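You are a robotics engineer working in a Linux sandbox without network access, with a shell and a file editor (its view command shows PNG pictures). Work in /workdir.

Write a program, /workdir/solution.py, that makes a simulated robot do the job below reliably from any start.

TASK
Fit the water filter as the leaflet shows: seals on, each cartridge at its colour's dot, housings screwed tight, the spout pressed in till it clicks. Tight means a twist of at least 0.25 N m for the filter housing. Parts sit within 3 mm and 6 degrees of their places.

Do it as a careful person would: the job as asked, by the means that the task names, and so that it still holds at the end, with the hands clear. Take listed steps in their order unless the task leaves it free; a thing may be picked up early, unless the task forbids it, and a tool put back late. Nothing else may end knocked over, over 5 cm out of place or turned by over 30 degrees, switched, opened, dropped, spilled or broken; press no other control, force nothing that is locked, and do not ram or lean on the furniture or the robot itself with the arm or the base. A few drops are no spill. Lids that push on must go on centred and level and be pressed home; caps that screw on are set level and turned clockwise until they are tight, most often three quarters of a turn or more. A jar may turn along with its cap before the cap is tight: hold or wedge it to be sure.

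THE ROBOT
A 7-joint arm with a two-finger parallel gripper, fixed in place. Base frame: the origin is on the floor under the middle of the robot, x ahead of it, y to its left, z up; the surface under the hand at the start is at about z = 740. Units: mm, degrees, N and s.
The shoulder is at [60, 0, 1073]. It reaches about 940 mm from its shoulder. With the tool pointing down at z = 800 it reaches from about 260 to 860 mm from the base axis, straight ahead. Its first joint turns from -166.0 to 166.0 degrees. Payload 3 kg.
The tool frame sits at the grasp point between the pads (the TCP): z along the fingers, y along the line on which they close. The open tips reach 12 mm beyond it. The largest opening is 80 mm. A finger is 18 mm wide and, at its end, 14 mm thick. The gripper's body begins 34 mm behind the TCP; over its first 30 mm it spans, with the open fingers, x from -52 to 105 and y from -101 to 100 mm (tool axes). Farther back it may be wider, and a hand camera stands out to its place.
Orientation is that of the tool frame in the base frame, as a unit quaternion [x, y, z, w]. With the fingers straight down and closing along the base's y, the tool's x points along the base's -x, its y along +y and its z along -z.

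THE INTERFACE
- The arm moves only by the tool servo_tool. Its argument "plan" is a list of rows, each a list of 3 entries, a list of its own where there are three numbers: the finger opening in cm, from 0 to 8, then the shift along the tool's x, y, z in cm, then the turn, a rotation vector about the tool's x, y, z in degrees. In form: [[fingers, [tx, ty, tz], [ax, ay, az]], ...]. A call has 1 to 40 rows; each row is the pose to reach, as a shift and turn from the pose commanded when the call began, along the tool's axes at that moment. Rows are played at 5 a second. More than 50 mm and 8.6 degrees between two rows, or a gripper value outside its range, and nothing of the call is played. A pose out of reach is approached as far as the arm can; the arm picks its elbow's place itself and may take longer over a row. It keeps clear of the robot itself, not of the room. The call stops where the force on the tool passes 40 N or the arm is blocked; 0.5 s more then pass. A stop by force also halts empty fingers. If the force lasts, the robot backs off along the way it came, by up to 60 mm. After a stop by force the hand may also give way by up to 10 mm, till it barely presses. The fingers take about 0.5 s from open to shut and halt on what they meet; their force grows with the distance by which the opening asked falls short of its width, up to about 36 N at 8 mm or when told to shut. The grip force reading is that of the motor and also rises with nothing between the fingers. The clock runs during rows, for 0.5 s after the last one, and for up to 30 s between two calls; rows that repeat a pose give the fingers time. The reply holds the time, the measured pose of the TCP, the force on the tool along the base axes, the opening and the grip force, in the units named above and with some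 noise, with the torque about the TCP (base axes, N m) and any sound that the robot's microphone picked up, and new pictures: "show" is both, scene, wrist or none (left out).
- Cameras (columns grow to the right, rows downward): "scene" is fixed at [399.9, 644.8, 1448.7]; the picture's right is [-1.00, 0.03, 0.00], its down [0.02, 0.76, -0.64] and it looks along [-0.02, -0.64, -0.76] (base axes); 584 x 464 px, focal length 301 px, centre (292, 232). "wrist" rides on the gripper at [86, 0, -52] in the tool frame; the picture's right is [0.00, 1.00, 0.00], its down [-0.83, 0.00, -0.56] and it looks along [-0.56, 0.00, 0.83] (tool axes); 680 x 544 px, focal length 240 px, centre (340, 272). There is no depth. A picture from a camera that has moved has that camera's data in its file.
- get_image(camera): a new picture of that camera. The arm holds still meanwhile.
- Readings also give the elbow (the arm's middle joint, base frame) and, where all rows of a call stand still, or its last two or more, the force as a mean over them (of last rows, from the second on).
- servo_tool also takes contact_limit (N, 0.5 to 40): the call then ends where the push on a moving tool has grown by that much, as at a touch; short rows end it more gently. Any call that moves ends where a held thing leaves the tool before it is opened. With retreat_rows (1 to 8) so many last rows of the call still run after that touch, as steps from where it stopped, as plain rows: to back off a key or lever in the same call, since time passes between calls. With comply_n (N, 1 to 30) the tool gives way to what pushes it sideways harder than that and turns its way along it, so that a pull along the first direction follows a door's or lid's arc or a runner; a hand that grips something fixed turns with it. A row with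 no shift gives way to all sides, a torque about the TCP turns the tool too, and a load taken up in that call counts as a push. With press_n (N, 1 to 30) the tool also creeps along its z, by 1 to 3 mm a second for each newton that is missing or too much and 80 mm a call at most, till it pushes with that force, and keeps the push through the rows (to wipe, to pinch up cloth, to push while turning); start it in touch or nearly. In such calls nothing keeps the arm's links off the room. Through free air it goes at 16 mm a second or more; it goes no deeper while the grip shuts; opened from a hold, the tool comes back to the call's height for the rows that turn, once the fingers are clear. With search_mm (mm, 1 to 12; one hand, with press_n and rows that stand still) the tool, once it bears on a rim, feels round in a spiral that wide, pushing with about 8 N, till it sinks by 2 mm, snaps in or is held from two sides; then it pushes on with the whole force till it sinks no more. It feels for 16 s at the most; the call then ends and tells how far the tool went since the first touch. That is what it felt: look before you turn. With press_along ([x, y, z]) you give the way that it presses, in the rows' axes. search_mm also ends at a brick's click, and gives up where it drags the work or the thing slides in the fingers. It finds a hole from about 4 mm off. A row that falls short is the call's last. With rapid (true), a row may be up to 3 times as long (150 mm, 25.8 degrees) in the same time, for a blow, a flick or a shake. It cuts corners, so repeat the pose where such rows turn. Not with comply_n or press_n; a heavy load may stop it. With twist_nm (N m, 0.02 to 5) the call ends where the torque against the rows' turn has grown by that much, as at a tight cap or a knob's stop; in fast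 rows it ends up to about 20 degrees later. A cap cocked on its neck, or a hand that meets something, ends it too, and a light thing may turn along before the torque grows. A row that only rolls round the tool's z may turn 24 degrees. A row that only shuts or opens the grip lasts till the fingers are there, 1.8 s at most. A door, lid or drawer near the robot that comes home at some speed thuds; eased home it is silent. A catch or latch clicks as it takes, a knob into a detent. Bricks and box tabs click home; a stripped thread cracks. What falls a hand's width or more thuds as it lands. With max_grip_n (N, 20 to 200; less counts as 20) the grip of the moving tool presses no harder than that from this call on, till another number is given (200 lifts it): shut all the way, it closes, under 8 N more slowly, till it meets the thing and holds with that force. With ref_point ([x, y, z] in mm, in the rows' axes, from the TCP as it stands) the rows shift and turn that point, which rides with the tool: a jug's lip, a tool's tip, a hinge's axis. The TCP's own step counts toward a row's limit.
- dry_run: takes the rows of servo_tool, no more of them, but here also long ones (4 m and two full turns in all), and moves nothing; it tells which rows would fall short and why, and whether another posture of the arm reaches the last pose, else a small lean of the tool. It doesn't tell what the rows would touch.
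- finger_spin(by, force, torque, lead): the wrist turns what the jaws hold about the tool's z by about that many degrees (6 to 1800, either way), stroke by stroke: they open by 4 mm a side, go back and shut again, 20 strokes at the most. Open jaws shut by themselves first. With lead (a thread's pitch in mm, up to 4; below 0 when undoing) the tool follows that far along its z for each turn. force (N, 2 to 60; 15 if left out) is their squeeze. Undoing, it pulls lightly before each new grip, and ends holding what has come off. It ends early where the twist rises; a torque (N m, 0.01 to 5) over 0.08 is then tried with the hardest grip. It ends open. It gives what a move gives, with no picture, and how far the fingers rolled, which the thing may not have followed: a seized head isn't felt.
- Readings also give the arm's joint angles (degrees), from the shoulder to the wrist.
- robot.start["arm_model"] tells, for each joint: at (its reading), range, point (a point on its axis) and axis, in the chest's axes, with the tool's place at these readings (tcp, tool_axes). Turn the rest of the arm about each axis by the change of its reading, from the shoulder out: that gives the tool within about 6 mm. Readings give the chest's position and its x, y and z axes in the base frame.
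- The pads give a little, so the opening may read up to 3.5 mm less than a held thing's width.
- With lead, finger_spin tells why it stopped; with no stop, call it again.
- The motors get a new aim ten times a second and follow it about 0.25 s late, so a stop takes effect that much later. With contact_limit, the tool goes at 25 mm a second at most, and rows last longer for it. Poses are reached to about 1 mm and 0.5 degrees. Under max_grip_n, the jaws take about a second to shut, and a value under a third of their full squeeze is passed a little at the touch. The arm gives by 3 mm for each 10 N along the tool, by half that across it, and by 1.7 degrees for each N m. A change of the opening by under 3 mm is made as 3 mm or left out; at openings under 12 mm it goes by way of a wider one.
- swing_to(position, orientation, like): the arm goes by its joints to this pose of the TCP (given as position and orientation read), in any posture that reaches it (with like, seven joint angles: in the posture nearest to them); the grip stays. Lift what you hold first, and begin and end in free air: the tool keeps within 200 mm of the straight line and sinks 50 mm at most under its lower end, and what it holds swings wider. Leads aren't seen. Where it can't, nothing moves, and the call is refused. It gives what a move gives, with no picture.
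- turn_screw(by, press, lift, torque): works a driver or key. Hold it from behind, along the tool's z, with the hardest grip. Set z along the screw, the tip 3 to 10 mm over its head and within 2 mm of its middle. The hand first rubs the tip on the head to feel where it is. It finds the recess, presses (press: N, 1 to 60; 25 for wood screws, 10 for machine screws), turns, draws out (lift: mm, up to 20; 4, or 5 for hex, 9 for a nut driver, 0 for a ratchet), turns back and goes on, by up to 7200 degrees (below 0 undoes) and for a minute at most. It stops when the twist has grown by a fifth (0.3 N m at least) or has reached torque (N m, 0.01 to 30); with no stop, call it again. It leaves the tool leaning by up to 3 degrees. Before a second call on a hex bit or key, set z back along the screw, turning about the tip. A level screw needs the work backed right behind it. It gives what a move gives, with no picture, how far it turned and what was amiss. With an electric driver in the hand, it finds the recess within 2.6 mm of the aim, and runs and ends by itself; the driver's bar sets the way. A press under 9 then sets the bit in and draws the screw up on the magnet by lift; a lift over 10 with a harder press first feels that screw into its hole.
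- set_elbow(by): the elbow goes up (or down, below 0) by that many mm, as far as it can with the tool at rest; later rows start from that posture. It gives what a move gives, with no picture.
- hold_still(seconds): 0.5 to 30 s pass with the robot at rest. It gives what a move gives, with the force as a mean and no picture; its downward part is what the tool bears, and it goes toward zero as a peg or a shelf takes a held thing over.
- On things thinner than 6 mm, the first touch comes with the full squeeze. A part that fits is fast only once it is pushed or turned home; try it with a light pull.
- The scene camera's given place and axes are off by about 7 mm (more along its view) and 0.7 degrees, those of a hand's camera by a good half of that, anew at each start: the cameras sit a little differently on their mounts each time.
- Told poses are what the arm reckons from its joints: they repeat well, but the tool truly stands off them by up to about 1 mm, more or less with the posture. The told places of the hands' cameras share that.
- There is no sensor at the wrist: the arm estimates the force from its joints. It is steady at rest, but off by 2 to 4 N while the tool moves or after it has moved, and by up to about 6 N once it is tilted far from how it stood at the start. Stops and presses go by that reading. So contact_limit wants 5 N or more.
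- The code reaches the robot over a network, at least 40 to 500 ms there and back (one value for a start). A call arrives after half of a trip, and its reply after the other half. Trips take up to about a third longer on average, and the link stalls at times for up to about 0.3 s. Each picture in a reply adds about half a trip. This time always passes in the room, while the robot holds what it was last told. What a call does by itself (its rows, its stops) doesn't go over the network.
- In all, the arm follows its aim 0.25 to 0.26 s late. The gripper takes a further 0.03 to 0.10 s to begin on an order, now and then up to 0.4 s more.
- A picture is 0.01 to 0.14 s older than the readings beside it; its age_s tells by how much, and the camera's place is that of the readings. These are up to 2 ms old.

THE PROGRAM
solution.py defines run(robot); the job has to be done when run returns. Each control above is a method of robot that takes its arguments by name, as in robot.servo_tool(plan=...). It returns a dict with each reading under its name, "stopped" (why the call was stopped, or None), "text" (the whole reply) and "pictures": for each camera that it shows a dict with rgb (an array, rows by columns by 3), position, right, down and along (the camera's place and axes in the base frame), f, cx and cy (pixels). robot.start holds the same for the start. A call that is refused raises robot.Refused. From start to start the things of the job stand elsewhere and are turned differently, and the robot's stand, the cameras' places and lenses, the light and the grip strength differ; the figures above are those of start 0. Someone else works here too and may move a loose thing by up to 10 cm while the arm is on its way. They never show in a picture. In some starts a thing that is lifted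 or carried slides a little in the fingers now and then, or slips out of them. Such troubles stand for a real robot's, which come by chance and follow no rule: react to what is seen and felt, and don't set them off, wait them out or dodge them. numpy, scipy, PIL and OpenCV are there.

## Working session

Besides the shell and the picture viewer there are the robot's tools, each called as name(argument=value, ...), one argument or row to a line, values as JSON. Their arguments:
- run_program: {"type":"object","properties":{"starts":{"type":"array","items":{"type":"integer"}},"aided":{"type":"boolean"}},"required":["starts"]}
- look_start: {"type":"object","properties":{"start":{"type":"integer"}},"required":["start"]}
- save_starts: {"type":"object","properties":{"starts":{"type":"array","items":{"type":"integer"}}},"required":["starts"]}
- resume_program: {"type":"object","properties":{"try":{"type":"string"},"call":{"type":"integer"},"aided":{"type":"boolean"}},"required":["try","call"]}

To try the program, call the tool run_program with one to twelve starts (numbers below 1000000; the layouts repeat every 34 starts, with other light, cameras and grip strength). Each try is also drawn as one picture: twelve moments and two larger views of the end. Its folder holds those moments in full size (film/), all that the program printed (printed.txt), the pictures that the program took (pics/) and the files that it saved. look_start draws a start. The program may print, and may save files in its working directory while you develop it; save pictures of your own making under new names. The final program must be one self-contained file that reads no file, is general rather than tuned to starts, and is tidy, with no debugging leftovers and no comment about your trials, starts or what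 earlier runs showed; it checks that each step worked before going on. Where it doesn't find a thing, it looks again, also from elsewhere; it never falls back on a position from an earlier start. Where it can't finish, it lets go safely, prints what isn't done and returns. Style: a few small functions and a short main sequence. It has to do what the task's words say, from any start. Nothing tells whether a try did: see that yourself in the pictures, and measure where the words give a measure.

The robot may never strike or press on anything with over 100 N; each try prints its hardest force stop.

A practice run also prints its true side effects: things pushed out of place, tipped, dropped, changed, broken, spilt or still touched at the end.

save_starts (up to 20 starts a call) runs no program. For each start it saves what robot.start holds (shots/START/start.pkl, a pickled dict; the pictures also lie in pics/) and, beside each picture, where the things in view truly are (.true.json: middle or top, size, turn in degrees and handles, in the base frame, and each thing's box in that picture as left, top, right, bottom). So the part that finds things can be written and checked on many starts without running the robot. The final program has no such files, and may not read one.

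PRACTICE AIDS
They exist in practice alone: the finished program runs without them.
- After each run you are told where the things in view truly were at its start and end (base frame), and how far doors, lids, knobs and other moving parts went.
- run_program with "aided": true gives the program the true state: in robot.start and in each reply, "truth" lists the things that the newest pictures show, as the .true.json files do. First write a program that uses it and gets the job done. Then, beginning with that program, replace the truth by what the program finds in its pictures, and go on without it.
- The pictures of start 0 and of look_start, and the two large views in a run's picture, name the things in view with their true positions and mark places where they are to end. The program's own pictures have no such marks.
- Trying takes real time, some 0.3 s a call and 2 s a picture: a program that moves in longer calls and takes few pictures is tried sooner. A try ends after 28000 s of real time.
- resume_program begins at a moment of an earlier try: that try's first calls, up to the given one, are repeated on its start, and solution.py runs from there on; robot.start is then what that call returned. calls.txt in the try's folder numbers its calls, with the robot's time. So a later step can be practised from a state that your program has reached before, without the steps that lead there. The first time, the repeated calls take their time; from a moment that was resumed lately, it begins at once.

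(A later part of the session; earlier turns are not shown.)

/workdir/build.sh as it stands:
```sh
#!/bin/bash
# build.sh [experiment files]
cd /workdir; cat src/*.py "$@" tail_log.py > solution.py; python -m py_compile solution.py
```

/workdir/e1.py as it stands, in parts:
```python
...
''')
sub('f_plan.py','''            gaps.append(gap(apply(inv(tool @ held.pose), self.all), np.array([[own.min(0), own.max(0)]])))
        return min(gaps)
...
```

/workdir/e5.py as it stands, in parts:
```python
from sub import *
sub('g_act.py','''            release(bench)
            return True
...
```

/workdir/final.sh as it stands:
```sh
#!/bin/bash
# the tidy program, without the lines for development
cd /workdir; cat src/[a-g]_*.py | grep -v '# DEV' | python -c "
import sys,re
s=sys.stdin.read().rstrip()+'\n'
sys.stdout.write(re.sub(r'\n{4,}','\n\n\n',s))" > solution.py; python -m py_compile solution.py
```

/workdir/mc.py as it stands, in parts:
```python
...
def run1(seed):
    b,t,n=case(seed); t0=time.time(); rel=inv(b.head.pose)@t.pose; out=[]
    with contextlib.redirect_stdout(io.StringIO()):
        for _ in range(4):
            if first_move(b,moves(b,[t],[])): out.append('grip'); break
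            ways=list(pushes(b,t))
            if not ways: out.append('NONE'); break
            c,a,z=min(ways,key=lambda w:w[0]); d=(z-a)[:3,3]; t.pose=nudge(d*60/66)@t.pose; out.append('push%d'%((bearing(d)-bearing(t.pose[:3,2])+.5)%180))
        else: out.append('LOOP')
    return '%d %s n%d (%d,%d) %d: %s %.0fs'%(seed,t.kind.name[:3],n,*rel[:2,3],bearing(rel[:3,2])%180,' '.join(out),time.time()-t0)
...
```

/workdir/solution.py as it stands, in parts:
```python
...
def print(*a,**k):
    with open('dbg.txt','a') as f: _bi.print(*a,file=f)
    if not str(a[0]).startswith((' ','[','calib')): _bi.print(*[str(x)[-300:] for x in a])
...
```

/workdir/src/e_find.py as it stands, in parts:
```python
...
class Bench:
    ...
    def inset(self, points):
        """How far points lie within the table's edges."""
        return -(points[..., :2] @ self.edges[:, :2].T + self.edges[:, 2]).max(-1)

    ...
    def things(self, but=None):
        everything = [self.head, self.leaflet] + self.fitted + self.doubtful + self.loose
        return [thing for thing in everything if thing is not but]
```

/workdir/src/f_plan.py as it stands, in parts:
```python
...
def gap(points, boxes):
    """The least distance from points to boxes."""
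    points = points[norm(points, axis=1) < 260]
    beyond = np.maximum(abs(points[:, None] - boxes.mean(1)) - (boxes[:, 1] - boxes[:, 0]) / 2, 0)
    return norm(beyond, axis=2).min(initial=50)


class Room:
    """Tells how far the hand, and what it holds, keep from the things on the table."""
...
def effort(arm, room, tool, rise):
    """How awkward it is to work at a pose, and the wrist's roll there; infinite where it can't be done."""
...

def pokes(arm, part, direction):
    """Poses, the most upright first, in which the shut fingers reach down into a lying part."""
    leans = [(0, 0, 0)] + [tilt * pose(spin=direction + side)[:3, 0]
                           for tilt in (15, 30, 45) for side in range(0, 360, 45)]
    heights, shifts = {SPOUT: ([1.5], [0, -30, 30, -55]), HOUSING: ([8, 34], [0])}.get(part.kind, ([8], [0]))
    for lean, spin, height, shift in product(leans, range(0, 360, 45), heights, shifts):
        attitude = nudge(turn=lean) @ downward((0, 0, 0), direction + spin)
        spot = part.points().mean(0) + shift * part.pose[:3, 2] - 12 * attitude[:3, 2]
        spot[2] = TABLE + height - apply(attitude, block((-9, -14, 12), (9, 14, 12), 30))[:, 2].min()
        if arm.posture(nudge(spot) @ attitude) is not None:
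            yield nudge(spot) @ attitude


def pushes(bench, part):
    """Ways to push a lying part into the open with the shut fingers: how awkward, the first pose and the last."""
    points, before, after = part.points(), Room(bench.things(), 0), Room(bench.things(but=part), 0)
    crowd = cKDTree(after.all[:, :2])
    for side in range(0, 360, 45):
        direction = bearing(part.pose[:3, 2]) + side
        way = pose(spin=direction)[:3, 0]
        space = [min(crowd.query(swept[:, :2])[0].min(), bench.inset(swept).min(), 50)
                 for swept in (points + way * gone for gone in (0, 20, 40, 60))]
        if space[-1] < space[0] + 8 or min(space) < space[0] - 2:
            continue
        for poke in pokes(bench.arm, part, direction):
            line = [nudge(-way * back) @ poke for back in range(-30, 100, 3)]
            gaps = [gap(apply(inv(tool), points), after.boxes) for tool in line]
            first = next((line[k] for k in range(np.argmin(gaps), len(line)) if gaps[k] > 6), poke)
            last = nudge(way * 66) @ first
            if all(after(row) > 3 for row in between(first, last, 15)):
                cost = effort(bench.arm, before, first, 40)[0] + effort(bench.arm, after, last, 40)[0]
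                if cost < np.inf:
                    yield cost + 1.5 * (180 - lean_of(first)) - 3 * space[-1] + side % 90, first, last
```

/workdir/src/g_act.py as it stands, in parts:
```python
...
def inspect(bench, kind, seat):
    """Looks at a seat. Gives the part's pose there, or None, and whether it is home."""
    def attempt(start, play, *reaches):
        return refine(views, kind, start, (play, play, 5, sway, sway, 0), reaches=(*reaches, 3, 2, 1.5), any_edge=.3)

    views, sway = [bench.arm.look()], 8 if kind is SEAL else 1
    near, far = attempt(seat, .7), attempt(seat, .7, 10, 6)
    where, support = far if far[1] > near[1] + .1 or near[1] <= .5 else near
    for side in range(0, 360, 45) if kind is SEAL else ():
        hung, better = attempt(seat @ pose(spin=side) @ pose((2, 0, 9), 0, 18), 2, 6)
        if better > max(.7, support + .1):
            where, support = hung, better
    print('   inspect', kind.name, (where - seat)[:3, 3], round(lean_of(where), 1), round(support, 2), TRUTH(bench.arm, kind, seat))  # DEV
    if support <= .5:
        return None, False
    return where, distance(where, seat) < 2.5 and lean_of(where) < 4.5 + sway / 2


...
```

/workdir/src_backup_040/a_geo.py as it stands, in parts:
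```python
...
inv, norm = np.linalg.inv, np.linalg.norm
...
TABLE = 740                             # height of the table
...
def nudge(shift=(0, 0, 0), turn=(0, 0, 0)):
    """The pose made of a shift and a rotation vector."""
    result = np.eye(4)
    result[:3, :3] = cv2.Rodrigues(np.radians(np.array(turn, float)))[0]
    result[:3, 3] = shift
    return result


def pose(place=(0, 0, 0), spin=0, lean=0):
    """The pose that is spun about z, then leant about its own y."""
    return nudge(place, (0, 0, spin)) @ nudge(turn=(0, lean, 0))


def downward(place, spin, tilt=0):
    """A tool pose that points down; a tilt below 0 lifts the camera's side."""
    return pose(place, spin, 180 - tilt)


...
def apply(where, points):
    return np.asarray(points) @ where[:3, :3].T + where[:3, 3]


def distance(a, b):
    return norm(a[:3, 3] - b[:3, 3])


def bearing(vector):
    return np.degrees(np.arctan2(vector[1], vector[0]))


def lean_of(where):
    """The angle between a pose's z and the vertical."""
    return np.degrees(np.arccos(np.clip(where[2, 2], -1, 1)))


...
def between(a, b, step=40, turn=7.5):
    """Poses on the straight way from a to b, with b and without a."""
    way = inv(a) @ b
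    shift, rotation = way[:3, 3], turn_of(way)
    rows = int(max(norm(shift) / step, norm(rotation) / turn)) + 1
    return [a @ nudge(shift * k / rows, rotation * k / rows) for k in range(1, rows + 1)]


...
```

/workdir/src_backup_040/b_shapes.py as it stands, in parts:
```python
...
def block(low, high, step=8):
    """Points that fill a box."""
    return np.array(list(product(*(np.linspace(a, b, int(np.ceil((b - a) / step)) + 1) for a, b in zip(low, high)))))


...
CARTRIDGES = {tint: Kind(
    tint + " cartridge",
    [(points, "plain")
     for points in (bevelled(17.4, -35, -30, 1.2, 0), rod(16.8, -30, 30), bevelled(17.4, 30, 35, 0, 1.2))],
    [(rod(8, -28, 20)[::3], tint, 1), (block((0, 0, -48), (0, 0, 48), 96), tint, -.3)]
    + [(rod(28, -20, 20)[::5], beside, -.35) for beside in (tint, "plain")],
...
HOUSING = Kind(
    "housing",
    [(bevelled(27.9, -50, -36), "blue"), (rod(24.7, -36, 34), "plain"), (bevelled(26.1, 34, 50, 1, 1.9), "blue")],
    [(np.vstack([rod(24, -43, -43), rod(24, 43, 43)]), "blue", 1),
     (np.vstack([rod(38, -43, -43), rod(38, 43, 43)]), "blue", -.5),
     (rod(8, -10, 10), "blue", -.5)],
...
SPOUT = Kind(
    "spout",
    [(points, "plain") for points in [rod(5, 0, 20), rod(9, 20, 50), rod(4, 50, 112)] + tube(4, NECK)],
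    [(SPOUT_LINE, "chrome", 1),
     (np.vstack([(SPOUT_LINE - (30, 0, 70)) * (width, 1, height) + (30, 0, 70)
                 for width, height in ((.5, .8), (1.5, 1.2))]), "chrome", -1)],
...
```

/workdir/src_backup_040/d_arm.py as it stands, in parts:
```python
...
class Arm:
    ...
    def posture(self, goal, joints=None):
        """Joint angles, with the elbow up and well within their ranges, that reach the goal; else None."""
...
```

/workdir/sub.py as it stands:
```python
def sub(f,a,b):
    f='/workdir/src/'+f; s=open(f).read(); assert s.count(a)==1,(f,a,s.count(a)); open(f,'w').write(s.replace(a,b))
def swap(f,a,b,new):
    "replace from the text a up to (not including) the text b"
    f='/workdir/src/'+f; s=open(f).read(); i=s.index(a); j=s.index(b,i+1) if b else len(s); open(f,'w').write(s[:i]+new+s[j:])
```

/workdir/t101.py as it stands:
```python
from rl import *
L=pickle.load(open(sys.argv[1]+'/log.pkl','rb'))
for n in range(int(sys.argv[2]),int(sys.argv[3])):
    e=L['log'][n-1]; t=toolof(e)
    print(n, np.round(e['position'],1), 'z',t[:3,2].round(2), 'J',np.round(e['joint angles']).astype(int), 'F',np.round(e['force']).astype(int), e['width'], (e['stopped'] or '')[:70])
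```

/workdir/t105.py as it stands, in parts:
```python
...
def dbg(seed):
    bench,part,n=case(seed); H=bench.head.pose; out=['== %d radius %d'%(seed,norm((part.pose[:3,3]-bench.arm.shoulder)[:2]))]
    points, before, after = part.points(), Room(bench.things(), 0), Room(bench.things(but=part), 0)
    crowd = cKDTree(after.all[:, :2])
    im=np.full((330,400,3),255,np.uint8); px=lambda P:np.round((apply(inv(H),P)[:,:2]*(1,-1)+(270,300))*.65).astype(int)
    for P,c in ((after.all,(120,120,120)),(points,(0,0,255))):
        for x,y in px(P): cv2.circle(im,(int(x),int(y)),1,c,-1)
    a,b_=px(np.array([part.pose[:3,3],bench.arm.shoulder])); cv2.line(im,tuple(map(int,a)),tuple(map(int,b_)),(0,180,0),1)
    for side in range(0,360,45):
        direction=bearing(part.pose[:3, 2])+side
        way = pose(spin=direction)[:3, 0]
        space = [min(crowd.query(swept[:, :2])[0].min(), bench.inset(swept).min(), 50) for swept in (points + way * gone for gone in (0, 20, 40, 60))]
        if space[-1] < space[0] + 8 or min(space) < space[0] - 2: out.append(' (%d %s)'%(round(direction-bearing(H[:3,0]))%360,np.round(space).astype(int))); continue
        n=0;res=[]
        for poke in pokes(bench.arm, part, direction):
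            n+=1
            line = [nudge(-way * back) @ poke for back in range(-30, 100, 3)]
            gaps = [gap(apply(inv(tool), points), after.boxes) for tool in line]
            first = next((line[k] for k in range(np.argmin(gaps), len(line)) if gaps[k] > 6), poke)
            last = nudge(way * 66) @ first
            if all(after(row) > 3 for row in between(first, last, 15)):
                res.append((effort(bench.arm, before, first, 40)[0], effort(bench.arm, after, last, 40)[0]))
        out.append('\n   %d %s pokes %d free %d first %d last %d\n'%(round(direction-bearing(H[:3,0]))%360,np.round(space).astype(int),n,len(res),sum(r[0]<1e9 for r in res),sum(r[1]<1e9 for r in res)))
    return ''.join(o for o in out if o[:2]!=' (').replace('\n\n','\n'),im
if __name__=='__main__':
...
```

View /workdir/m.png

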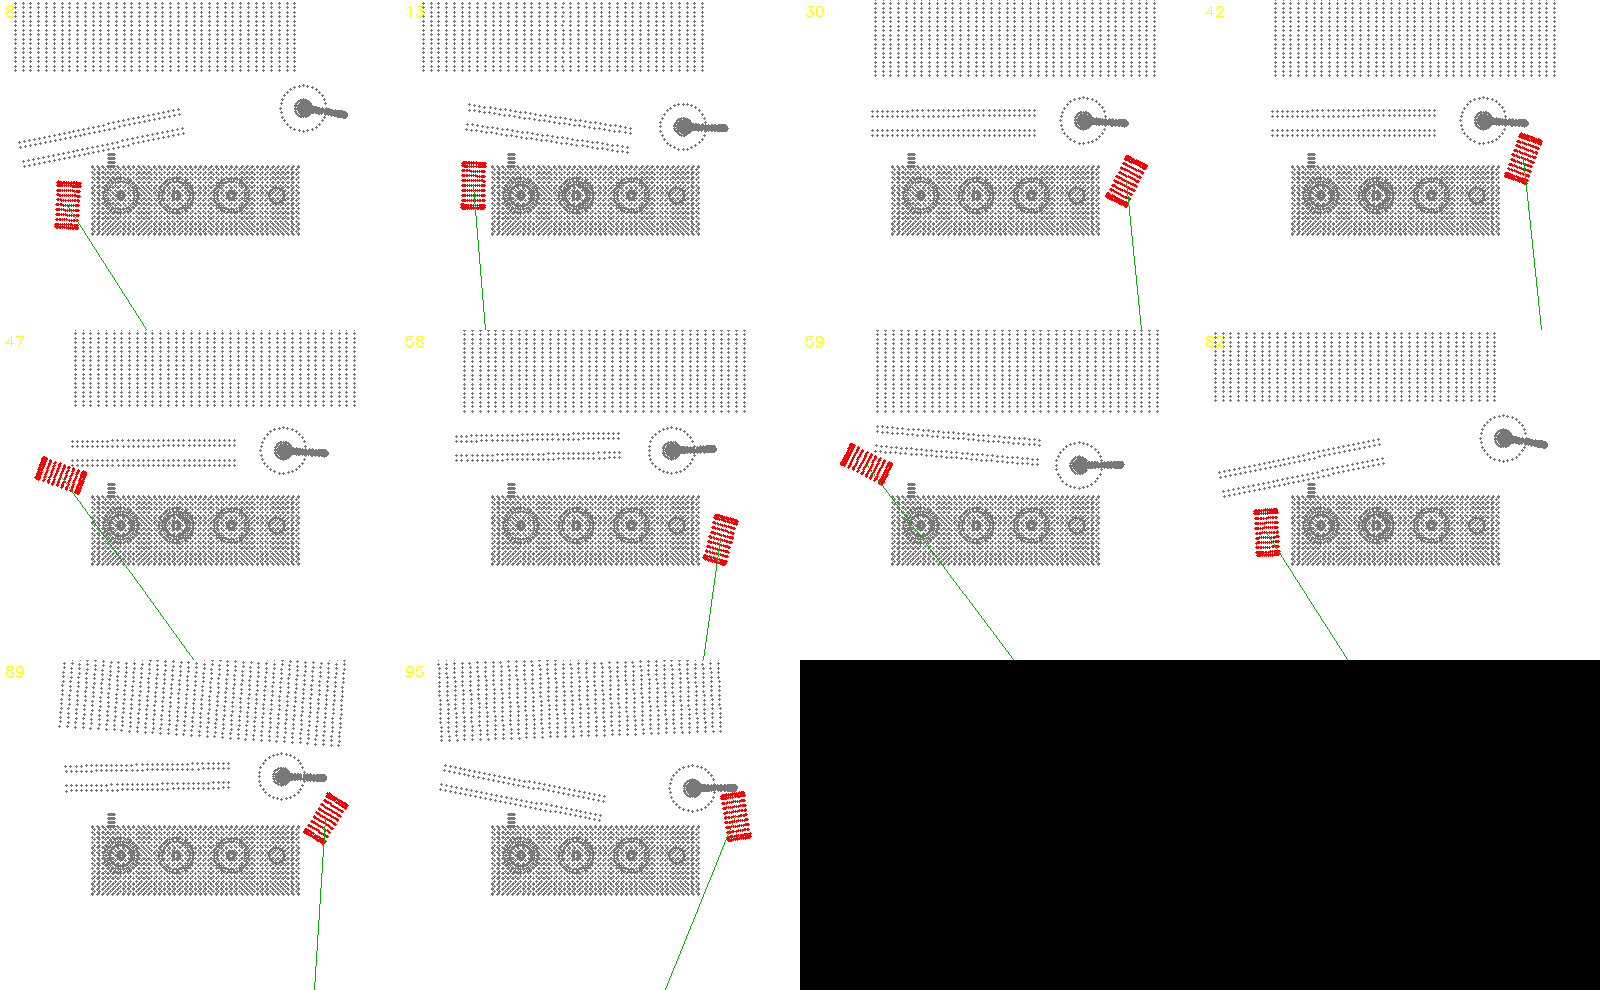

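```bash
cd /workdir; export OMP_NUM_THREADS=1 OPENBLAS_NUM_THREADS=1; python - <<'E'
from sub import *
sub('f_plan.py','''                 for swept in (points + way * gone for gone in (0, 20, 40, 60))]
        if space[-1] < space[0] + 8 or min(space) < space[0] - 2:
            continue
''','''                 for swept in (points + way * gone for gone in range(0, 121, 20))]
        end = next((k for k in range(3, 7) if space[k] >= space[0] + 8), None)
        if not end or min(space[:end]) < min(space[0] - 2, 4):
            continue
''')
sub('f_plan.py','last = nudge(way * 66) @ first','last = nudge(way * (20 * end + 6)) @ first')
sub('f_plan.py','- 3 * space[-1] + side % 90,','- 3 * space[end] + side % 90,')
E
sed -i 's/t.pose=nudge(d\*60\/66)@t.pose/t.pose=nudge(d*(1-6\/norm(d)))@t.pose/' mc.py
timeout 570 python mc.py $(grep 'NONE\|LOOP' mc0.txt | cut -d' ' -f1)
```

```text
7 bla n1 (231,6) 52: push45 grip 21s
8 whi n0 (-166,-15) 86: push0 grip 22s
13 ora n2 (-157,15) 88: NONE 15s
30 whi n0 (231,21) 63: push0 NONE 30s
42 ora n2 (226,56) 70: NONE 13s
47 ora n2 (-177,76) 159: NONE 15s
58 whi n0 (222,-21) 74: push0 NONE 39s
59 bla n1 (-168,94) 153: NONE 13s
63 bla n1 (-181,57) 137: push45 grip 23s
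76 ora n2 (232,-45) 63: push0 push0 grip 46s
82 ora n2 (-167,-10) 93: NONE 15s
89 bla n1 (230,56) 57: NONE 16s
95 bla n1 (246,60) 98: NONE 14s
```

```bash
cd /workdir; export OMP_NUM_THREADS=1 OPENBLAS_NUM_THREADS=1; python - <<'E'
s=open('t105.py').read()
s=s.replace("for gone in (0, 20, 40, 60))]","for gone in range(0,121,20))]\n        end = next((k for k in range(3, 7) if space[k] >= space[0] + 8), None)")
s=s.replace("if space[-1] < space[0] + 8 or min(space) < space[0] - 2:","if not end or min(space[:end]) < min(space[0] - 2, 4):").replace("way * 66","way*(20*end+6)")
s=s.replace("o for o in out if o[:2]!=' ('","out")
s=s.replace("            if all(after(row) > 3","            best=max(best,(round(min(after(row) for row in between(first,last,15)),1),round(before(first),1),round(180-lean_of(first)),round(bearing(first[:3,1])-direction)%360)) if distance(first,poke)>5 else best\n            if all(after(row) > 3").replace("n=0;res=[]","n=0;res=[];best=(0,)").replace("last %d\\n'%(","last %d %s\\n'%(").replace("sum(r[1]<1e9 for r in res))","sum(r[1]<1e9 for r in res),np.array(best))")
open('t105.py','w').write(s)
E
timeout 570 python t105.py 13 82 30 58
```

```text
== 13 radius 706 (269 [11 11 11 12 12 13 17]) (314 [11  1  0  0  0  0  0]) (359 [11  0  0  0  0  0  0]) (44 [11  0  0  0  0  0  0]) (89 [11 11  8  1  0  1  0])
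   134 [11 25 23 16 27 41 50] pokes 131 free 3 first 0 last 0 [  0.   0.  45. 315.]
   179 [11 31 50 50 50 50 50] pokes 131 free 11 first 0 last 11 [  0.   0.  45. 270.]
   224 [11 25 39 50 50 50 50] pokes 131 free 11 first 0 last 11 [  0.   0.  45. 225.]
== 82 radius 670
   274 [19 18 19 19 18 24 39] pokes 149 free 7 first 0 last 7 [  5.2   0.   30.  319. ]
 (319 [19  5  0  0  0  0  0]) (4 [19  1  0  0  0  0  0]) (49 [19  6  0  0  0  0  0]) (94 [19 11  0  0  1  0  1]) (139 [19 14  0  0  0  2  3])
   184 [19 27 25 24 24 32 48] pokes 149 free 12 first 0 last 4 [  0.   0.  45. 315.]
   229 [19 33 47 50 50 50 50] pokes 149 free 15 first 0 last 13 [  0.   0.  45. 270.]
== 30 radius 601 (243 [12  3  1  1  1  0  0])
   288 [12 18 25 31 41 50 50] pokes 162 free 16 first 0 last 10 [  8.6   0.3  30.  274. ]
   333 [12 30 48 50 50 50 50] pokes 162 free 16 first 0 last 16 [  3.8   0.   15.  270. ]
   18 [12 31 50 50 50 50 50] pokes 162 free 9 first 0 last 9 [  0.   0.  45. 270.]
   63 [12 21 21 22 22 22 20] pokes 162 free 17 first 4 last 17 [  8.4   5.1  30.  274. ]
 (108 [12  6  0  0  0  0  0]) (153 [12  1  0  0  0  0  1]) (198 [12  0  0  0  0  0  0])
== 58 radius 612
   74 [ 8 13 18 24 29 27 28] pokes 165 free 41 first 35 last 40 [16.7  7.  30.   0. ]
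 (119 [8 1 0 0 0 0 0]) (164 [8 0 0 0 0 0 0]) (209 [8 1 0 0 0 0 0])
   254 [ 8  6  5  5  4 20 40] pokes 165 free 42 first 21 last 37 [ 16.7   7.   30.  180. ]
   299 [ 8 19 33 48 50 50 50] pokes 165 free 24 first 0 last 20 [  4.2   0.   15.  316. ]
   344 [ 8 27 46 50 50 50 50] pokes 165 free 16 first 0 last 15 [  0.8   0.   15.  270. ]
   29 [ 8 25 42 50 50 50 50] pokes 165 free 16 first 0 last 13 [  0.   0.  45. 270.]
```

```bash
cd /workdir; export OMP_NUM_THREADS=1 OPENBLAS_NUM_THREADS=1; python - <<'E'
from sub import *
swap('f_plan.py','def pokes(',None,'''def pokes(arm, part, direction):
    """Poses, the most upright first, in which the shut fingers reach down into a lying part."""
    leans = [(0, 0, 0)] + [tilt * pose(spin=direction + side)[:3, 0]
                           for tilt in (15, 30, 45) for side in range(0, 360, 45)]
    heights, shifts = {SPOUT: ([1.5], [0, -30, 30, -55]), HOUSING: ([8, 34], [0])}.get(part.kind, ([8, 20], [0]))
    for lean, spin, height, shift in product(leans, range(0, 360, 45), heights, shifts):
        attitude = nudge(turn=lean) @ downward((0, 0, 0), direction + spin)
        spot = part.points().mean(0) + shift * part.pose[:3, 2] - 12 * attitude[:3, 2]
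        spot[2] = TABLE + height - apply(attitude, block((-9, -14, 12), (9, 14, 12), 30))[:, 2].min()
        if arm.posture(nudge(spot) @ attitude) is not None:
            yield nudge(spot) @ attitude


def pushes(bench, part):
    """Ways to push a lying part into the open with the shut fingers: how awkward, the first pose and the last."""
    points, before, after = part.points(), Room(bench.things(), 0), Room(bench.things(but=part), 0)
    crowd = cKDTree(after.all[:, :2])
    for side in range(0, 360, 45):
        direction = bearing(part.pose[:3, 2]) + side
        way = pose(spin=direction)[:3, 0]
        space = [min(crowd.query(swept[:, :2])[0].min(), bench.inset(swept).min(), 50)
                 for swept in (points + way * gone for gone in range(0, 161, 20))]
        ends = [k for k in range(3, 9) if space[k] >= space[0] + 8 and min(space[:k]) >= min(space[0] - 2, 4)]
        end = max(ends, key=lambda k: space[k] - 4 * k, default=None)
        for poke in pokes(bench.arm, part, direction) if ends else ():
            line = [nudge(-way * back) @ poke for back in range(-30, 100, 3)]
            gaps = [gap(apply(inv(tool), points), after.boxes) for tool in line]
            first = next((line[k] for k in range(np.argmin(gaps), len(line)) if gaps[k] > 6), poke)
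            last = nudge(way * (20 * end + 6)) @ first
            if before(first) > 3 and all(after(row) > 3 for row in between(first, last, 15)):
                cost = effort(bench.arm, before, first, 40)[0] + effort(bench.arm, after, last, 40)[0]
                if cost < np.inf:
                    yield cost + 1.5 * (180 - lean_of(first)) + side % 90 - 3 * space[end], first, last


''')
E
timeout 575 python mc.py $(grep 'NONE\|LOOP' mc0.txt | cut -d' ' -f1)
```

```text
7 bla n1 (231,6) 52: push90 grip 27s
8 whi n0 (-166,-15) 86: push0 grip 32s
13 ora n2 (-157,15) 88: push0 grip 36s
30 whi n0 (231,21) 63: push0 NONE 47s
42 ora n2 (226,56) 70: NONE 22s
47 ora n2 (-177,76) 159: push45 NONE 30s
58 whi n0 (222,-21) 74: push0 grip 46s
59 bla n1 (-168,94) 153: push45 NONE 27s
63 bla n1 (-181,57) 137: push90 grip 31s
76 ora n2 (232,-45) 63: push0 grip 44s
82 ora n2 (-167,-10) 93: push0 grip 27s
89 bla n1 (230,56) 57: NONE 23s
95 bla n1 (246,60) 98: push90 grip 25s
```

```bash
cd /workdir; python - <<'E'
from sub import *
sub('g_act.py','''    return where, distance(where, seat) < 2.5 and lean_of(where) < 4.5 + sway / 2
''','''    weights = 1, 1, .4 if kind in CARTRIDGES.values() else 1
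    return where, norm((where - seat)[:3, 3] * weights) < 2.5 and lean_of(where) < 4.5 + sway / 2
''')
E
./build.sh; sed -n '245,252p' runs/041_start319/calls.txt; python t101.py runs/041_start319 246 252 | cut -c1-150
```

```text
245 480.8 s servo_tool
246 481.7 s servo_tool
247 486.6 s servo_tool
248 487.6 s servo_tool
249 489.2 s servo_tool
250 490.6 s servo_tool
251 491.6 s servo_tool
252 492.9 s servo_tool
246 [530.3 583.6 835.5] z [ 0.  0. -1.] J [ 49  53   3  73  -3  54 -38] F [0 3 0] 34.4 
247 [575.7 455.3 865.8] z [-0.  0. -1.] J [ 42  38   0  94   0  48 -40] F [0 3 0] 14.7 stopped in row 11: the held thing left the tool; the commanded 
248 [575.8 455.4 865.9] z [-0.  0. -1.] J [ 42  38   0  94   0  48 -40] F [0 2 0] 0.0 
249 [575.8 455.4 865.9] z [-0.  0. -1.] J [ 42  38   0  94   0  48 -40] F [0 2 0] 0.0 
250 [575.8 455.4 865.9] z [-0.  0. -1.] J [ 42  38   0  94   0  48 -40] F [0 2 0] 26.0 
251 [575.7 454.7 940.9] z [-0.  0. -1.] J [ 41  32   0  93   0  55 -40] F [1 1 1] 26.0 
```

resume_program(
  try="041_start319",
  call=251,
)

```text
start 319: the program ran to its end; ended at 1627 s after 471 calls; force stops 0; side effects: none; picture: runs/042_start319/film.png
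truly, at the start (base frame, mm): black seal middle [768.0, 454.0, 754.0], turned -109.0 degrees; white cartridge middle [648.0, 675.0, 775.0], turned 20.0 degrees; black seal middle [742.0, 378.0, 754.0], turned -109.0 degrees; black cartridge middle [705.0, 594.0, 775.0], turned 120.0 degrees; black seal middle [715.0, 303.0, 754.0], turned -109.0 degrees; orange cartridge middle [530.0, 583.0, 775.0], turned -159.0 degrees; filter housing middle [453.0, 81.0, 767.0], turned 73.0 degrees; filter housing middle [618.0, -139.0, 767.0], turned -135.0 degrees; filter housing middle [717.0, -4.0, 767.0], turned -128.0 degrees; spout middle [749.0, 113.0, 818.0], turned 2.0 degrees; spout stand middle [748.0, 142.0, 754.0], turned -88.0 degrees
truly, at the end (base frame, mm): white cartridge middle [638.0, 376.0, 821.0], turned -103.0 degrees; black cartridge middle [637.0, 290.0, 821.0], turned 174.0 degrees; orange cartridge middle [638.0, 206.0, 821.0], turned 152.0 degrees; filter housing middle [638.0, 290.0, 825.0], turned -29.0 degrees; filter housing middle [638.0, 375.0, 825.0], turned -25.0 degrees; filter housing middle [638.0, 205.0, 825.0], turned -48.0 degrees; spout middle [610.0, 135.0, 841.0], turned -90.0 degrees; spout stand middle [748.0, 143.0, 754.0], turned -88.0 degrees; seal rest middle [744.0, 385.0, 746.0], turned -109.0 degrees
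A try failed: no seal was found
A try failed: stopped in row 8: the held thing left the tool; the commanded pose is now the measured one
A try failed: stopped in row 1: the held thing left the tool; the commanded pose is now the measured one
```

```bash
cd /workdir; grep -A6 '   push ' runs/042_start319/dbg.txt | cut -c1-200 | head -12; ./final.sh; wc -l solution.py; awk 'length>120' solution.py | wc -l; grep -n 'DEV\|TRUTH\|VERBOSE\|_LOG\|_STATE\|open(\|truth' solution.py; grep -n 'print(' solution.py; python -m pyflakes solution.py 2>&1 | head; python - <<'E'
import ast,re
s=open('/workdir/solution.py').read(); t=ast.parse(s)
names=[n.name for n in ast.walk(t) if isinstance(n,(ast.FunctionDef,ast.ClassDef))]+[a.asname or a.name for n in ast.walk(t) if isinstance(n,(ast.Import,ast.ImportFrom)) for a in n.names]+[x.id for n in t.body if isinstance(n,ast.Assign) for x in ast.walk(n.targets[0]) if isinstance(x,ast.Name)]
print('unused',[n for n in names if len(re.findall(r'\b'+n+r'\b',s))<2])
print(sorted(((n.end_lineno-n.lineno+1,n.name) for n in ast.walk(t) if isinstance(n,ast.FunctionDef)),reverse=True)[:8])
E
grep -n '#' solution.py | cut -c1-140 | head -50
```

```text
   push 51.798605282821256 [698.16 434.39 775.21] [598.57 470.7  775.21] 165.00000000000003
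   spout in spout stand 0.84 0.0 
   spout in filter head 0.2 0.95 
   loose [('sea', -95, 106, 0, 0), ('spo', 148, 110, 0, 0), ('hou', 338, 40, 50, 0), ('hou', 30, -200, 50, 0), ('hou', 498, -37, 50, 0), ('ora', -198, -86, 18, 90), ('spo', 148, 110, 7, 1)]
   choose ora 126 45/0/292 45/0/115
   choose ora 108 45/0/68 45/0/115
   choose ora 112 45/0/292 45/0/115
1412 solution.py
0
759:    def is_open(self, points):
1386:            print(f"A try failed: {trouble}")
1409:        print(f"Not done: {', '.join(left)} ({trouble})")
python3.13: No module named pyflakes
unused ['run', '__call__']
[(29, 'choose'), (29, 'bring'), (21, 'work_through'), (21, 'search'), (20, 'take'), (20, 'pushes'), (20, 'fit'), (20, 'find')]
19:TABLE = 740                             # height of the table
20:CLEAR = TABLE + 220                     # a height at which the empty hand passes over all things
21:REACH = 780                             # from the shoulder's axis, up to which a part can be taken as it lies
22:LIFT = 35                               # how far a part is lifted off the table
23:BACK = 75                               # how far the hand stands back to look at a part
24:CAMERA = np.array([86, 0, -52])         # the wrist camera's place in the tool's frame
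25:CELL = 4                                # of the grids in which things are searched for
26:ATTEMPTS = (0, 0, 8, -8, 16, -16) * 2   # by how much the views of the table are turned in each try at a step
33:# ---------------------------------------------------------------- poses
103:# ---------------------------------------------------------------- what the things are like
153:    pieces: list          # convex clouds of points, each with the tint that it shows against its background
154:    probes: list          # points that should (weight above 0) or should not show a tint
155:    stances: list         # in which it rests on the table, the upright one first
157:    askew: list = ()      # stances in which it may lie on other things after a fall
158:    perched: list = ()    # stances in which it may stand on the head after a fall
159:    grips: list = ()      # poses of the tool, in the part's frame
160:    holds: list = ()      # poses on its thin wall or tube, with x along it, where it can be pinched as it lies
161:    opening: float = 0    # of the fingers round it
162:    widths: tuple = ()    # between which it reads in the grip
164:    rise: float = LIFT    # how far above its seat it is free
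165:    slack: float = 3      # how far short of its seat it may stop and yet be in
282:# ---------------------------------------------------------------- seeing
464:# ---------------------------------------------------------------- the arm
622:# ---------------------------------------------------------------- finding things
742:        self.mishap = False     # whether anything has failed
743:        self.misses = []        # the tool's poses in failed grips
744:        self.doubtful = []      # parts that a failed try may have left at their seats
817:# ---------------------------------------------------------------- planning
1068:# ---------------------------------------------------------------- handling
1243:# ---------------------------------------------------------------- the steps
```

run_program(
  starts=[400,401,402,403,404,405,406,407,408,409,410,411],
)

```text
start 400: the program ran to its end; ended at 1039 s after 409 calls; force stops 0; side effects: none; picture: runs/043_start400/film.png
truly, at the start (base frame, mm): black seal middle [767.0, 449.0, 754.0], turned -95.0 degrees; white cartridge middle [522.0, 716.0, 775.0], turned 136.0 degrees; black seal middle [761.0, 369.0, 754.0], turned -95.0 degrees; black cartridge middle [751.0, 540.0, 775.0], turned -47.0 degrees; black seal middle [754.0, 290.0, 754.0], turned -95.0 degrees; orange cartridge middle [515.0, 513.0, 775.0], turned 102.0 degrees; filter housing middle [433.0, 145.0, 767.0], turned 178.0 degrees; filter housing middle [687.0, -30.0, 767.0], turned -55.0 degrees; filter housing middle [660.0, 77.0, 790.0], turned -60.0 degrees; spout middle [732.0, 153.0, 818.0], turned 1.0 degrees
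truly, at the end (base frame, mm): white cartridge middle [638.0, 425.0, 821.0], turned 124.0 degrees; black cartridge middle [638.0, 341.0, 821.0], turned -150.0 degrees; orange cartridge middle [638.0, 255.0, 821.0], turned 73.0 degrees; filter housing middle [638.0, 255.0, 825.0], turned -42.0 degrees; filter housing middle [638.0, 340.0, 825.0], turned -30.0 degrees; filter housing middle [638.0, 425.0, 825.0], turned -36.0 degrees; spout middle [610.0, 185.0, 841.0], turned -90.0 degrees; spout stand middle [733.0, 182.0, 754.0], turned -90.0 degrees; seal rest middle [760.0, 368.0, 746.0], turned -95.0 degrees; leaflet middle [914.0, 270.0, 873.0], turned -89.0 degrees
A try failed: stopped in row 11: the held thing left the tool; the commanded pose is now the measured one

start 401: the program ran to its end; ended at 912 s after 396 calls; force stops 0; side effects: none; picture: runs/043_start401/film.png
truly, at the start (base frame, mm): black seal middle [767.0, 391.0, 754.0], turned -99.0 degrees; white cartridge middle [507.0, 515.0, 775.0], turned -152.0 degrees; black seal middle [754.0, 312.0, 754.0], turned -99.0 degrees; black cartridge middle [688.0, 518.0, 775.0], turned -49.0 degrees; black seal middle [741.0, 233.0, 754.0], turned -99.0 degrees; orange cartridge middle [536.0, 369.0, 775.0], turned -146.0 degrees; filter housing middle [401.0, 197.0, 767.0], turned 45.0 degrees; filter housing middle [538.0, -46.0, 790.0], turned -59.0 degrees; filter housing middle [628.0, 6.0, 767.0], turned 97.0 degrees; spout middle [760.0, 74.0, 818.0], turned 1.0 degrees; spout stand middle [759.0, 103.0, 754.0], turned -89.0 degrees
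truly, at the end (base frame, mm): white cartridge middle [638.0, 375.0, 821.0], turned -164.0 degrees; black cartridge middle [638.0, 290.0, 821.0], turned -40.0 degrees; orange cartridge middle [638.0, 205.0, 821.0], turned -152.0 degrees; filter housing middle [638.0, 375.0, 825.0], turned -19.0 degrees; filter housing middle [638.0, 290.0, 825.0], turned -35.0 degrees; filter housing middle [638.0, 205.0, 825.0], turned -55.0 degrees; spout middle [610.0, 135.0, 841.0], turned -91.0 degrees; spout stand middle [759.0, 104.0, 754.0], turned -88.0 degrees; seal rest middle [754.0, 312.0, 746.0], turned -99.0 degrees; leaflet middle [923.0, 261.0, 873.0], turned -92.0 degrees
A try failed: the housing is not where it was

start 402: the program ran to its end; ended at 1022 s after 358 calls; force stops 0; side effects: none; picture: runs/043_start402/film.png
truly, at the start (base frame, mm): black seal middle [739.0, 364.0, 754.0], turned -80.0 degrees; white cartridge middle [441.0, 347.0, 775.0], turned 100.0 degrees; black seal middle [753.0, 286.0, 754.0], turned -80.0 degrees; black cartridge middle [680.0, 475.0, 775.0], turned -82.0 degrees; black seal middle [767.0, 207.0, 754.0], turned -80.0 degrees; orange cartridge middle [545.0, 247.0, 775.0], turned 159.0 degrees; filter housing middle [536.0, 37.0, 767.0], turned -74.0 degrees; filter housing middle [752.0, -201.0, 767.0], turned 104.0 degrees; filter housing middle [659.0, -131.0, 790.0], turned -77.0 degrees; spout middle [758.0, 6.0, 818.0], turned 26.0 degrees
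truly, at the end (base frame, mm): white cartridge middle [638.0, 276.0, 821.0], turned 76.0 degrees; black cartridge middle [638.0, 191.0, 821.0], turned -99.0 degrees; orange cartridge middle [638.0, 105.0, 821.0], turned 147.0 degrees; filter housing middle [638.0, 275.0, 825.0], turned -34.0 degrees; filter housing middle [638.0, 105.0, 825.0], turned -73.0 degrees; filter housing middle [638.0, 190.0, 825.0], turned -43.0 degrees; spout middle [610.0, 35.0, 841.0], turned -90.0 degrees; spout stand middle [745.0, 33.0, 754.0], turned -64.0 degrees; seal rest middle [753.0, 286.0, 746.0], turned -80.0 degrees; leaflet middle [924.0, 155.0, 873.0], turned -88.0 degrees

start 403: the program ran to its end; ended at 965 s after 353 calls; force stops 0; side effects: none; picture: runs/043_start403/film.png
truly, at the start (base frame, mm): black seal middle [757.0, 314.0, 754.0], turned -89.0 degrees; white cartridge middle [729.0, 519.0, 775.0], turned -22.0 degrees; black seal middle [758.0, 234.0, 754.0], turned -89.0 degrees; black cartridge middle [726.0, 413.0, 775.0], turned -96.0 degrees; black seal middle [760.0, 154.0, 754.0], turned -89.0 degrees; orange cartridge middle [451.0, 378.0, 775.0], turned -156.0 degrees; filter housing middle [489.0, -145.0, 767.0], turned 30.0 degrees; filter housing middle [740.0, -238.0, 767.0], turned -107.0 degrees; filter housing middle [665.0, -108.0, 767.0], turned -156.0 degrees; spout middle [758.0, -2.0, 818.0], turned -2.0 degrees
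truly, at the end (base frame, mm): white cartridge middle [638.0, 275.0, 821.0], turned -85.0 degrees; black cartridge middle [638.0, 191.0, 821.0], turned -109.0 degrees; orange cartridge middle [638.0, 105.0, 821.0], turned 167.0 degrees; filter housing middle [638.0, 275.0, 825.0], turned -14.0 degrees; filter housing middle [638.0, 190.0, 825.0], turned -64.0 degrees; filter housing middle [638.0, 105.0, 825.0], turned -66.0 degrees; spout middle [610.0, 36.0, 841.0], turned -91.0 degrees; spout stand middle [759.0, 27.0, 754.0], turned -93.0 degrees; seal rest middle [760.0, 226.0, 746.0], turned -89.0 degrees; leaflet middle [918.0, 142.0, 873.0], turned -93.0 degrees

start 404: the program ran to its end; ended at 1800 s after 749 calls; force stops 0; side effects: none; picture: runs/043_start404/film.png
truly, at the start (base frame, mm): black seal middle [39.0, 803.0, 754.0], turned -9.0 degrees; white cartridge middle [-119.0, 635.0, 775.0], turned 90.0 degrees; black seal middle [118.0, 792.0, 754.0], turned -9.0 degrees; black cartridge middle [-51.0, 750.0, 775.0], turned 124.0 degrees; black seal middle [197.0, 780.0, 754.0], turned -9.0 degrees; orange cartridge middle [32.0, 598.0, 775.0], turned -26.0 degrees; filter housing middle [376.0, 446.0, 767.0], turned 94.0 degrees; filter housing middle [488.0, 618.0, 767.0], turned 116.0 degrees; filter housing middle [468.0, 735.0, 790.0], turned 9.0 degrees; spout middle [354.0, 793.0, 818.0], turned 88.0 degrees
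truly, at the end (base frame, mm): white cartridge middle [75.0, 688.0, 821.0], turned 71.0 degrees; black cartridge middle [160.0, 688.0, 821.0], turned 118.0 degrees; orange cartridge middle [245.0, 688.0, 821.0], turned -40.0 degrees; filter housing middle [160.0, 688.0, 825.0], turned 17.0 degrees; filter housing middle [75.0, 688.0, 825.0], turned 48.0 degrees; filter housing middle [245.0, 688.0, 825.0], turned 53.0 degrees; spout middle [416.0, 810.0, 749.0], turned -148.0 degrees; spout stand middle [325.0, 793.0, 754.0], turned -1.0 degrees; seal rest middle [126.0, 788.0, 746.0], turned -9.0 degrees; leaflet middle [148.0, 977.0, 873.0], turned 1.0 degrees
A try failed: stopped in row 1: the held thing left the tool; the commanded pose is now the measured one
A try failed: there is no way to take the spout
A try failed: there is no way to take the spout
A try failed: there is no way to take the spout
A try failed: there is no way to take the spout
A try failed: there is no way to take the spout
A try failed: there is no way to take the spout
A try failed: there is no way to take the spout
A try failed: there is no way to take the spout
A try failed: there is no way to take the spout
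A try failed: there is no way to take the spout
A try failed: there is no way to take the spout
Not done: spout (too many tries failed)

start 405: the program ran to its end; ended at 959 s after 354 calls; force stops 0; side effects: none; picture: runs/043_start405/film.png
truly, at the start (base frame, mm): black seal middle [842.0, -198.0, 754.0], turned -136.0 degrees; white cartridge middle [791.0, -9.0, 775.0], turned -149.0 degrees; black seal middle [784.0, -254.0, 754.0], turned -136.0 degrees; black cartridge middle [929.0, -158.0, 775.0], turned 100.0 degrees; black seal middle [727.0, -309.0, 754.0], turned -136.0 degrees; orange cartridge middle [686.0, 28.0, 775.0], turned -44.0 degrees; filter housing middle [371.0, -351.0, 767.0], turned -11.0 degrees; filter housing middle [409.0, -552.0, 767.0], turned 0.0 degrees; filter housing middle [485.0, -412.0, 767.0], turned -150.0 degrees; spout middle [633.0, -444.0, 818.0], turned -42.0 degrees
truly, at the end (base frame, mm): white cartridge middle [752.0, -151.0, 821.0], turned -167.0 degrees; black cartridge middle [691.0, -211.0, 821.0], turned 63.0 degrees; orange cartridge middle [632.0, -271.0, 821.0], turned -69.0 degrees; filter housing middle [752.0, -151.0, 825.0], turned -79.0 degrees; filter housing middle [692.0, -211.0, 825.0], turned -87.0 degrees; filter housing middle [631.0, -271.0, 825.0], turned -81.0 degrees; spout middle [562.0, -300.0, 841.0], turned -136.0 degrees; spout stand middle [653.0, -422.0, 754.0], turned -132.0 degrees; seal rest middle [783.0, -255.0, 746.0], turned -136.0 degrees

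start 406: the program ran to its end; ended at 1234 s after 452 calls; force stops 0; side effects: none; picture: runs/043_start406/film.png
truly, at the start (base frame, mm): black seal middle [759.0, 332.0, 754.0], turned -88.0 degrees; white cartridge middle [503.0, 482.0, 775.0], turned -64.0 degrees; black seal middle [761.0, 252.0, 754.0], turned -88.0 degrees; black cartridge middle [743.0, 428.0, 775.0], turned -35.0 degrees; black seal middle [764.0, 172.0, 754.0], turned -88.0 degrees; orange cartridge middle [489.0, 303.0, 775.0], turned -116.0 degrees; filter housing middle [464.0, -66.0, 767.0], turned -158.0 degrees; filter housing middle [678.0, -211.0, 767.0], turned -177.0 degrees; filter housing middle [671.0, -51.0, 767.0], turned -88.0 degrees; spout middle [757.0, -29.0, 818.0], turned 2.0 degrees
truly, at the end (base frame, mm): white cartridge middle [638.0, 275.0, 821.0], turned -82.0 degrees; black cartridge middle [638.0, 190.0, 821.0], turned -52.0 degrees; orange cartridge middle [638.0, 105.0, 821.0], turned -133.0 degrees; filter housing middle [638.0, 275.0, 825.0], turned -33.0 degrees; filter housing middle [638.0, 190.0, 825.0], turned -34.0 degrees; filter housing middle [638.0, 105.0, 825.0], turned -47.0 degrees; spout middle [610.0, 35.0, 841.0], turned -90.0 degrees; spout stand middle [756.0, -2.0, 754.0], turned -88.0 degrees; seal rest middle [761.0, 252.0, 746.0], turned -88.0 degrees; leaflet middle [915.0, 194.0, 873.0], turned -92.0 degrees
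A try failed: stopped in row 1: the held thing left the tool; the commanded pose is now the measured one

start 407: the program ran to its end; ended at 931 s after 383 calls; force stops 0; side effects: none; picture: runs/043_start407/film.png
truly, at the start (base frame, mm): black seal middle [759.0, 97.0, 754.0], turned -96.0 degrees; white cartridge middle [506.0, 294.0, 775.0], turned -7.0 degrees; black seal middle [750.0, 18.0, 754.0], turned -96.0 degrees; black cartridge middle [628.0, 194.0, 775.0], turned -88.0 degrees; black seal middle [741.0, -62.0, 754.0], turned -96.0 degrees; orange cartridge middle [530.0, 71.0, 775.0], turned 23.0 degrees; filter housing middle [512.0, -276.0, 767.0], turned -47.0 degrees; filter housing middle [527.0, -431.0, 767.0], turned 76.0 degrees; filter housing middle [671.0, -326.0, 767.0], turned -110.0 degrees; spout middle [726.0, -203.0, 818.0], turned -13.0 degrees
truly, at the end (base frame, mm): white cartridge middle [638.0, 75.0, 821.0], turned -29.0 degrees; black cartridge middle [638.0, -9.0, 821.0], turned -97.0 degrees; orange cartridge middle [638.0, -94.0, 821.0], turned 9.0 degrees; filter housing middle [638.0, -10.0, 825.0], turned -66.0 degrees; filter housing middle [638.0, -95.0, 825.0], turned -82.0 degrees; filter housing middle [638.0, 75.0, 825.0], turned -57.0 degrees; spout middle [610.0, -164.0, 841.0], turned -91.0 degrees; spout stand middle [732.0, -175.0, 754.0], turned -104.0 degrees; seal rest middle [750.0, 18.0, 746.0], turned -96.0 degrees; leaflet middle [927.0, -102.0, 873.0], turned -89.0 degrees

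start 408: the program ran to its end; ended at 1017 s after 440 calls; force stops 0; side effects: none; picture: runs/043_start408/film.png
truly, at the start (base frame, mm): black seal middle [727.0, 327.0, 754.0], turned -81.0 degrees; white cartridge middle [641.0, 460.0, 775.0], turned 84.0 degrees; black seal middle [739.0, 247.0, 754.0], turned -81.0 degrees; black cartridge middle [596.0, 398.0, 775.0], turned 103.0 degrees; black seal middle [751.0, 168.0, 754.0], turned -81.0 degrees; orange cartridge middle [423.0, 302.0, 775.0], turned -91.0 degrees; filter housing middle [455.0, -57.0, 767.0], turned 119.0 degrees; filter housing middle [633.0, -210.0, 767.0], turned -90.0 degrees; filter housing middle [710.0, -90.0, 767.0], turned -6.0 degrees; spout middle [774.0, 0.0, 818.0], turned 1.0 degrees; seal rest middle [739.0, 247.0, 746.0], turned -81.0 degrees
truly, at the end (base frame, mm): white cartridge middle [638.0, 276.0, 821.0], turned 68.0 degrees; black cartridge middle [638.0, 191.0, 821.0], turned 82.0 degrees; orange cartridge middle [638.0, 105.0, 821.0], turned -127.0 degrees; filter housing middle [638.0, 105.0, 825.0], turned -65.0 degrees; filter housing middle [638.0, 275.0, 825.0], turned -51.0 degrees; filter housing middle [638.0, 190.0, 825.0], turned -70.0 degrees; spout middle [610.0, 36.0, 841.0], turned -91.0 degrees; spout stand middle [774.0, 28.0, 754.0], turned -91.0 degrees; seal rest middle [739.0, 248.0, 746.0], turned -81.0 degrees; leaflet middle [927.0, 157.0, 873.0], turned -92.0 degrees
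A try failed: the housing is not where it was

start 409: the program ran to its end; ended at 825 s after 342 calls; force stops 0; side effects: none; picture: runs/043_start409/film.png
truly, at the start (base frame, mm): black seal middle [787.0, 219.0, 754.0], turned -94.0 degrees; white cartridge middle [539.0, 395.0, 775.0], turned -154.0 degrees; black seal middle [781.0, 140.0, 754.0], turned -94.0 degrees; black cartridge middle [722.0, 303.0, 775.0], turned 169.0 degrees; black seal middle [775.0, 60.0, 754.0], turned -94.0 degrees; orange cartridge middle [433.0, 203.0, 775.0], turned -19.0 degrees; filter housing middle [441.0, -174.0, 767.0], turned -173.0 degrees; filter housing middle [532.0, -344.0, 767.0], turned -10.0 degrees; filter housing middle [677.0, -261.0, 767.0], turned -85.0 degrees; spout middle [760.0, -146.0, 818.0], turned 18.0 degrees
truly, at the end (base frame, mm): white cartridge middle [638.0, 175.0, 821.0], turned -171.0 degrees; black cartridge middle [638.0, 91.0, 821.0], turned 156.0 degrees; orange cartridge middle [638.0, 5.0, 821.0], turned -50.0 degrees; filter housing middle [638.0, 90.0, 825.0], turned -52.0 degrees; filter housing middle [638.0, 5.0, 825.0], turned -67.0 degrees; filter housing middle [638.0, 175.0, 825.0], turned -51.0 degrees; spout middle [610.0, -65.0, 841.0], turned -91.0 degrees; spout stand middle [750.0, -118.0, 754.0], turned -71.0 degrees; seal rest middle [781.0, 139.0, 746.0], turned -94.0 degrees; leaflet middle [932.0, 29.0, 873.0], turned -90.0 degrees

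start 410: the program ran to its end; ended at 929 s after 379 calls; force stops 0; side effects: none; picture: runs/043_start410/film.png
truly, at the start (base frame, mm): black seal middle [833.0, -225.0, 754.0], turned -132.0 degrees; white cartridge middle [845.0, -34.0, 775.0], turned 66.0 degrees; black seal middle [779.0, -285.0, 754.0], turned -132.0 degrees; black cartridge middle [911.0, -83.0, 775.0], turned 88.0 degrees; black seal middle [726.0, -344.0, 754.0], turned -132.0 degrees; orange cartridge middle [680.0, -45.0, 775.0], turned 5.0 degrees; filter housing middle [447.0, -280.0, 767.0], turned 57.0 degrees; filter housing middle [419.0, -447.0, 790.0], turned -145.0 degrees; filter housing middle [526.0, -542.0, 767.0], turned 67.0 degrees; spout middle [608.0, -432.0, 818.0], turned -60.0 degrees
truly, at the end (base frame, mm): white cartridge middle [752.0, -151.0, 821.0], turned 54.0 degrees; black cartridge middle [692.0, -211.0, 821.0], turned 135.0 degrees; orange cartridge middle [631.0, -271.0, 821.0], turned -24.0 degrees; filter housing middle [752.0, -151.0, 825.0], turned -72.0 degrees; filter housing middle [692.0, -211.0, 825.0], turned -120.0 degrees; filter housing middle [631.0, -271.0, 825.0], turned -20.0 degrees; spout middle [562.0, -300.0, 841.0], turned -135.0 degrees; spout stand middle [634.0, -417.0, 754.0], turned -150.0 degrees; seal rest middle [779.0, -285.0, 746.0], turned -132.0 degrees; leaflet middle [872.0, -435.0, 873.0], turned -136.0 degrees
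A try failed: the housing is not where it was

start 411: the program ran to its end; ended at 904 s after 363 calls; force stops 1, the hardest at 40 N; side effects: none; picture: runs/043_start411/film.png
truly, at the start (base frame, mm): black seal middle [749.0, 404.0, 754.0], turned -90.0 degrees; white cartridge middle [566.0, 543.0, 775.0], turned -131.0 degrees; black seal middle [749.0, 324.0, 754.0], turned -90.0 degrees; black cartridge middle [724.0, 496.0, 775.0], turned 178.0 degrees; black seal middle [749.0, 244.0, 754.0], turned -90.0 degrees; orange cartridge middle [504.0, 444.0, 775.0], turned 180.0 degrees; filter housing middle [487.0, 85.0, 767.0], turned -4.0 degrees; filter housing middle [563.0, -41.0, 767.0], turned -168.0 degrees; filter housing middle [690.0, 16.0, 767.0], turned 84.0 degrees; spout middle [750.0, 95.0, 818.0], turned -4.0 degrees; spout stand middle [752.0, 124.0, 754.0], turned -94.0 degrees
truly, at the end (base frame, mm): white cartridge middle [638.0, 375.0, 821.0], turned -152.0 degrees; black cartridge middle [638.0, 290.0, 821.0], turned 170.0 degrees; orange cartridge middle [638.0, 205.0, 821.0], turned 154.0 degrees; filter housing middle [638.0, 375.0, 825.0], turned -39.0 degrees; filter housing middle [638.0, 290.0, 825.0], turned -37.0 degrees; filter housing middle [638.0, 205.0, 825.0], turned -52.0 degrees; spout middle [610.0, 135.0, 841.0], turned -91.0 degrees; spout stand middle [751.0, 123.0, 754.0], turned -95.0 degrees; seal rest middle [749.0, 324.0, 746.0], turned -90.0 degrees; leaflet middle [917.0, 225.0, 873.0], turned -89.0 degrees
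```

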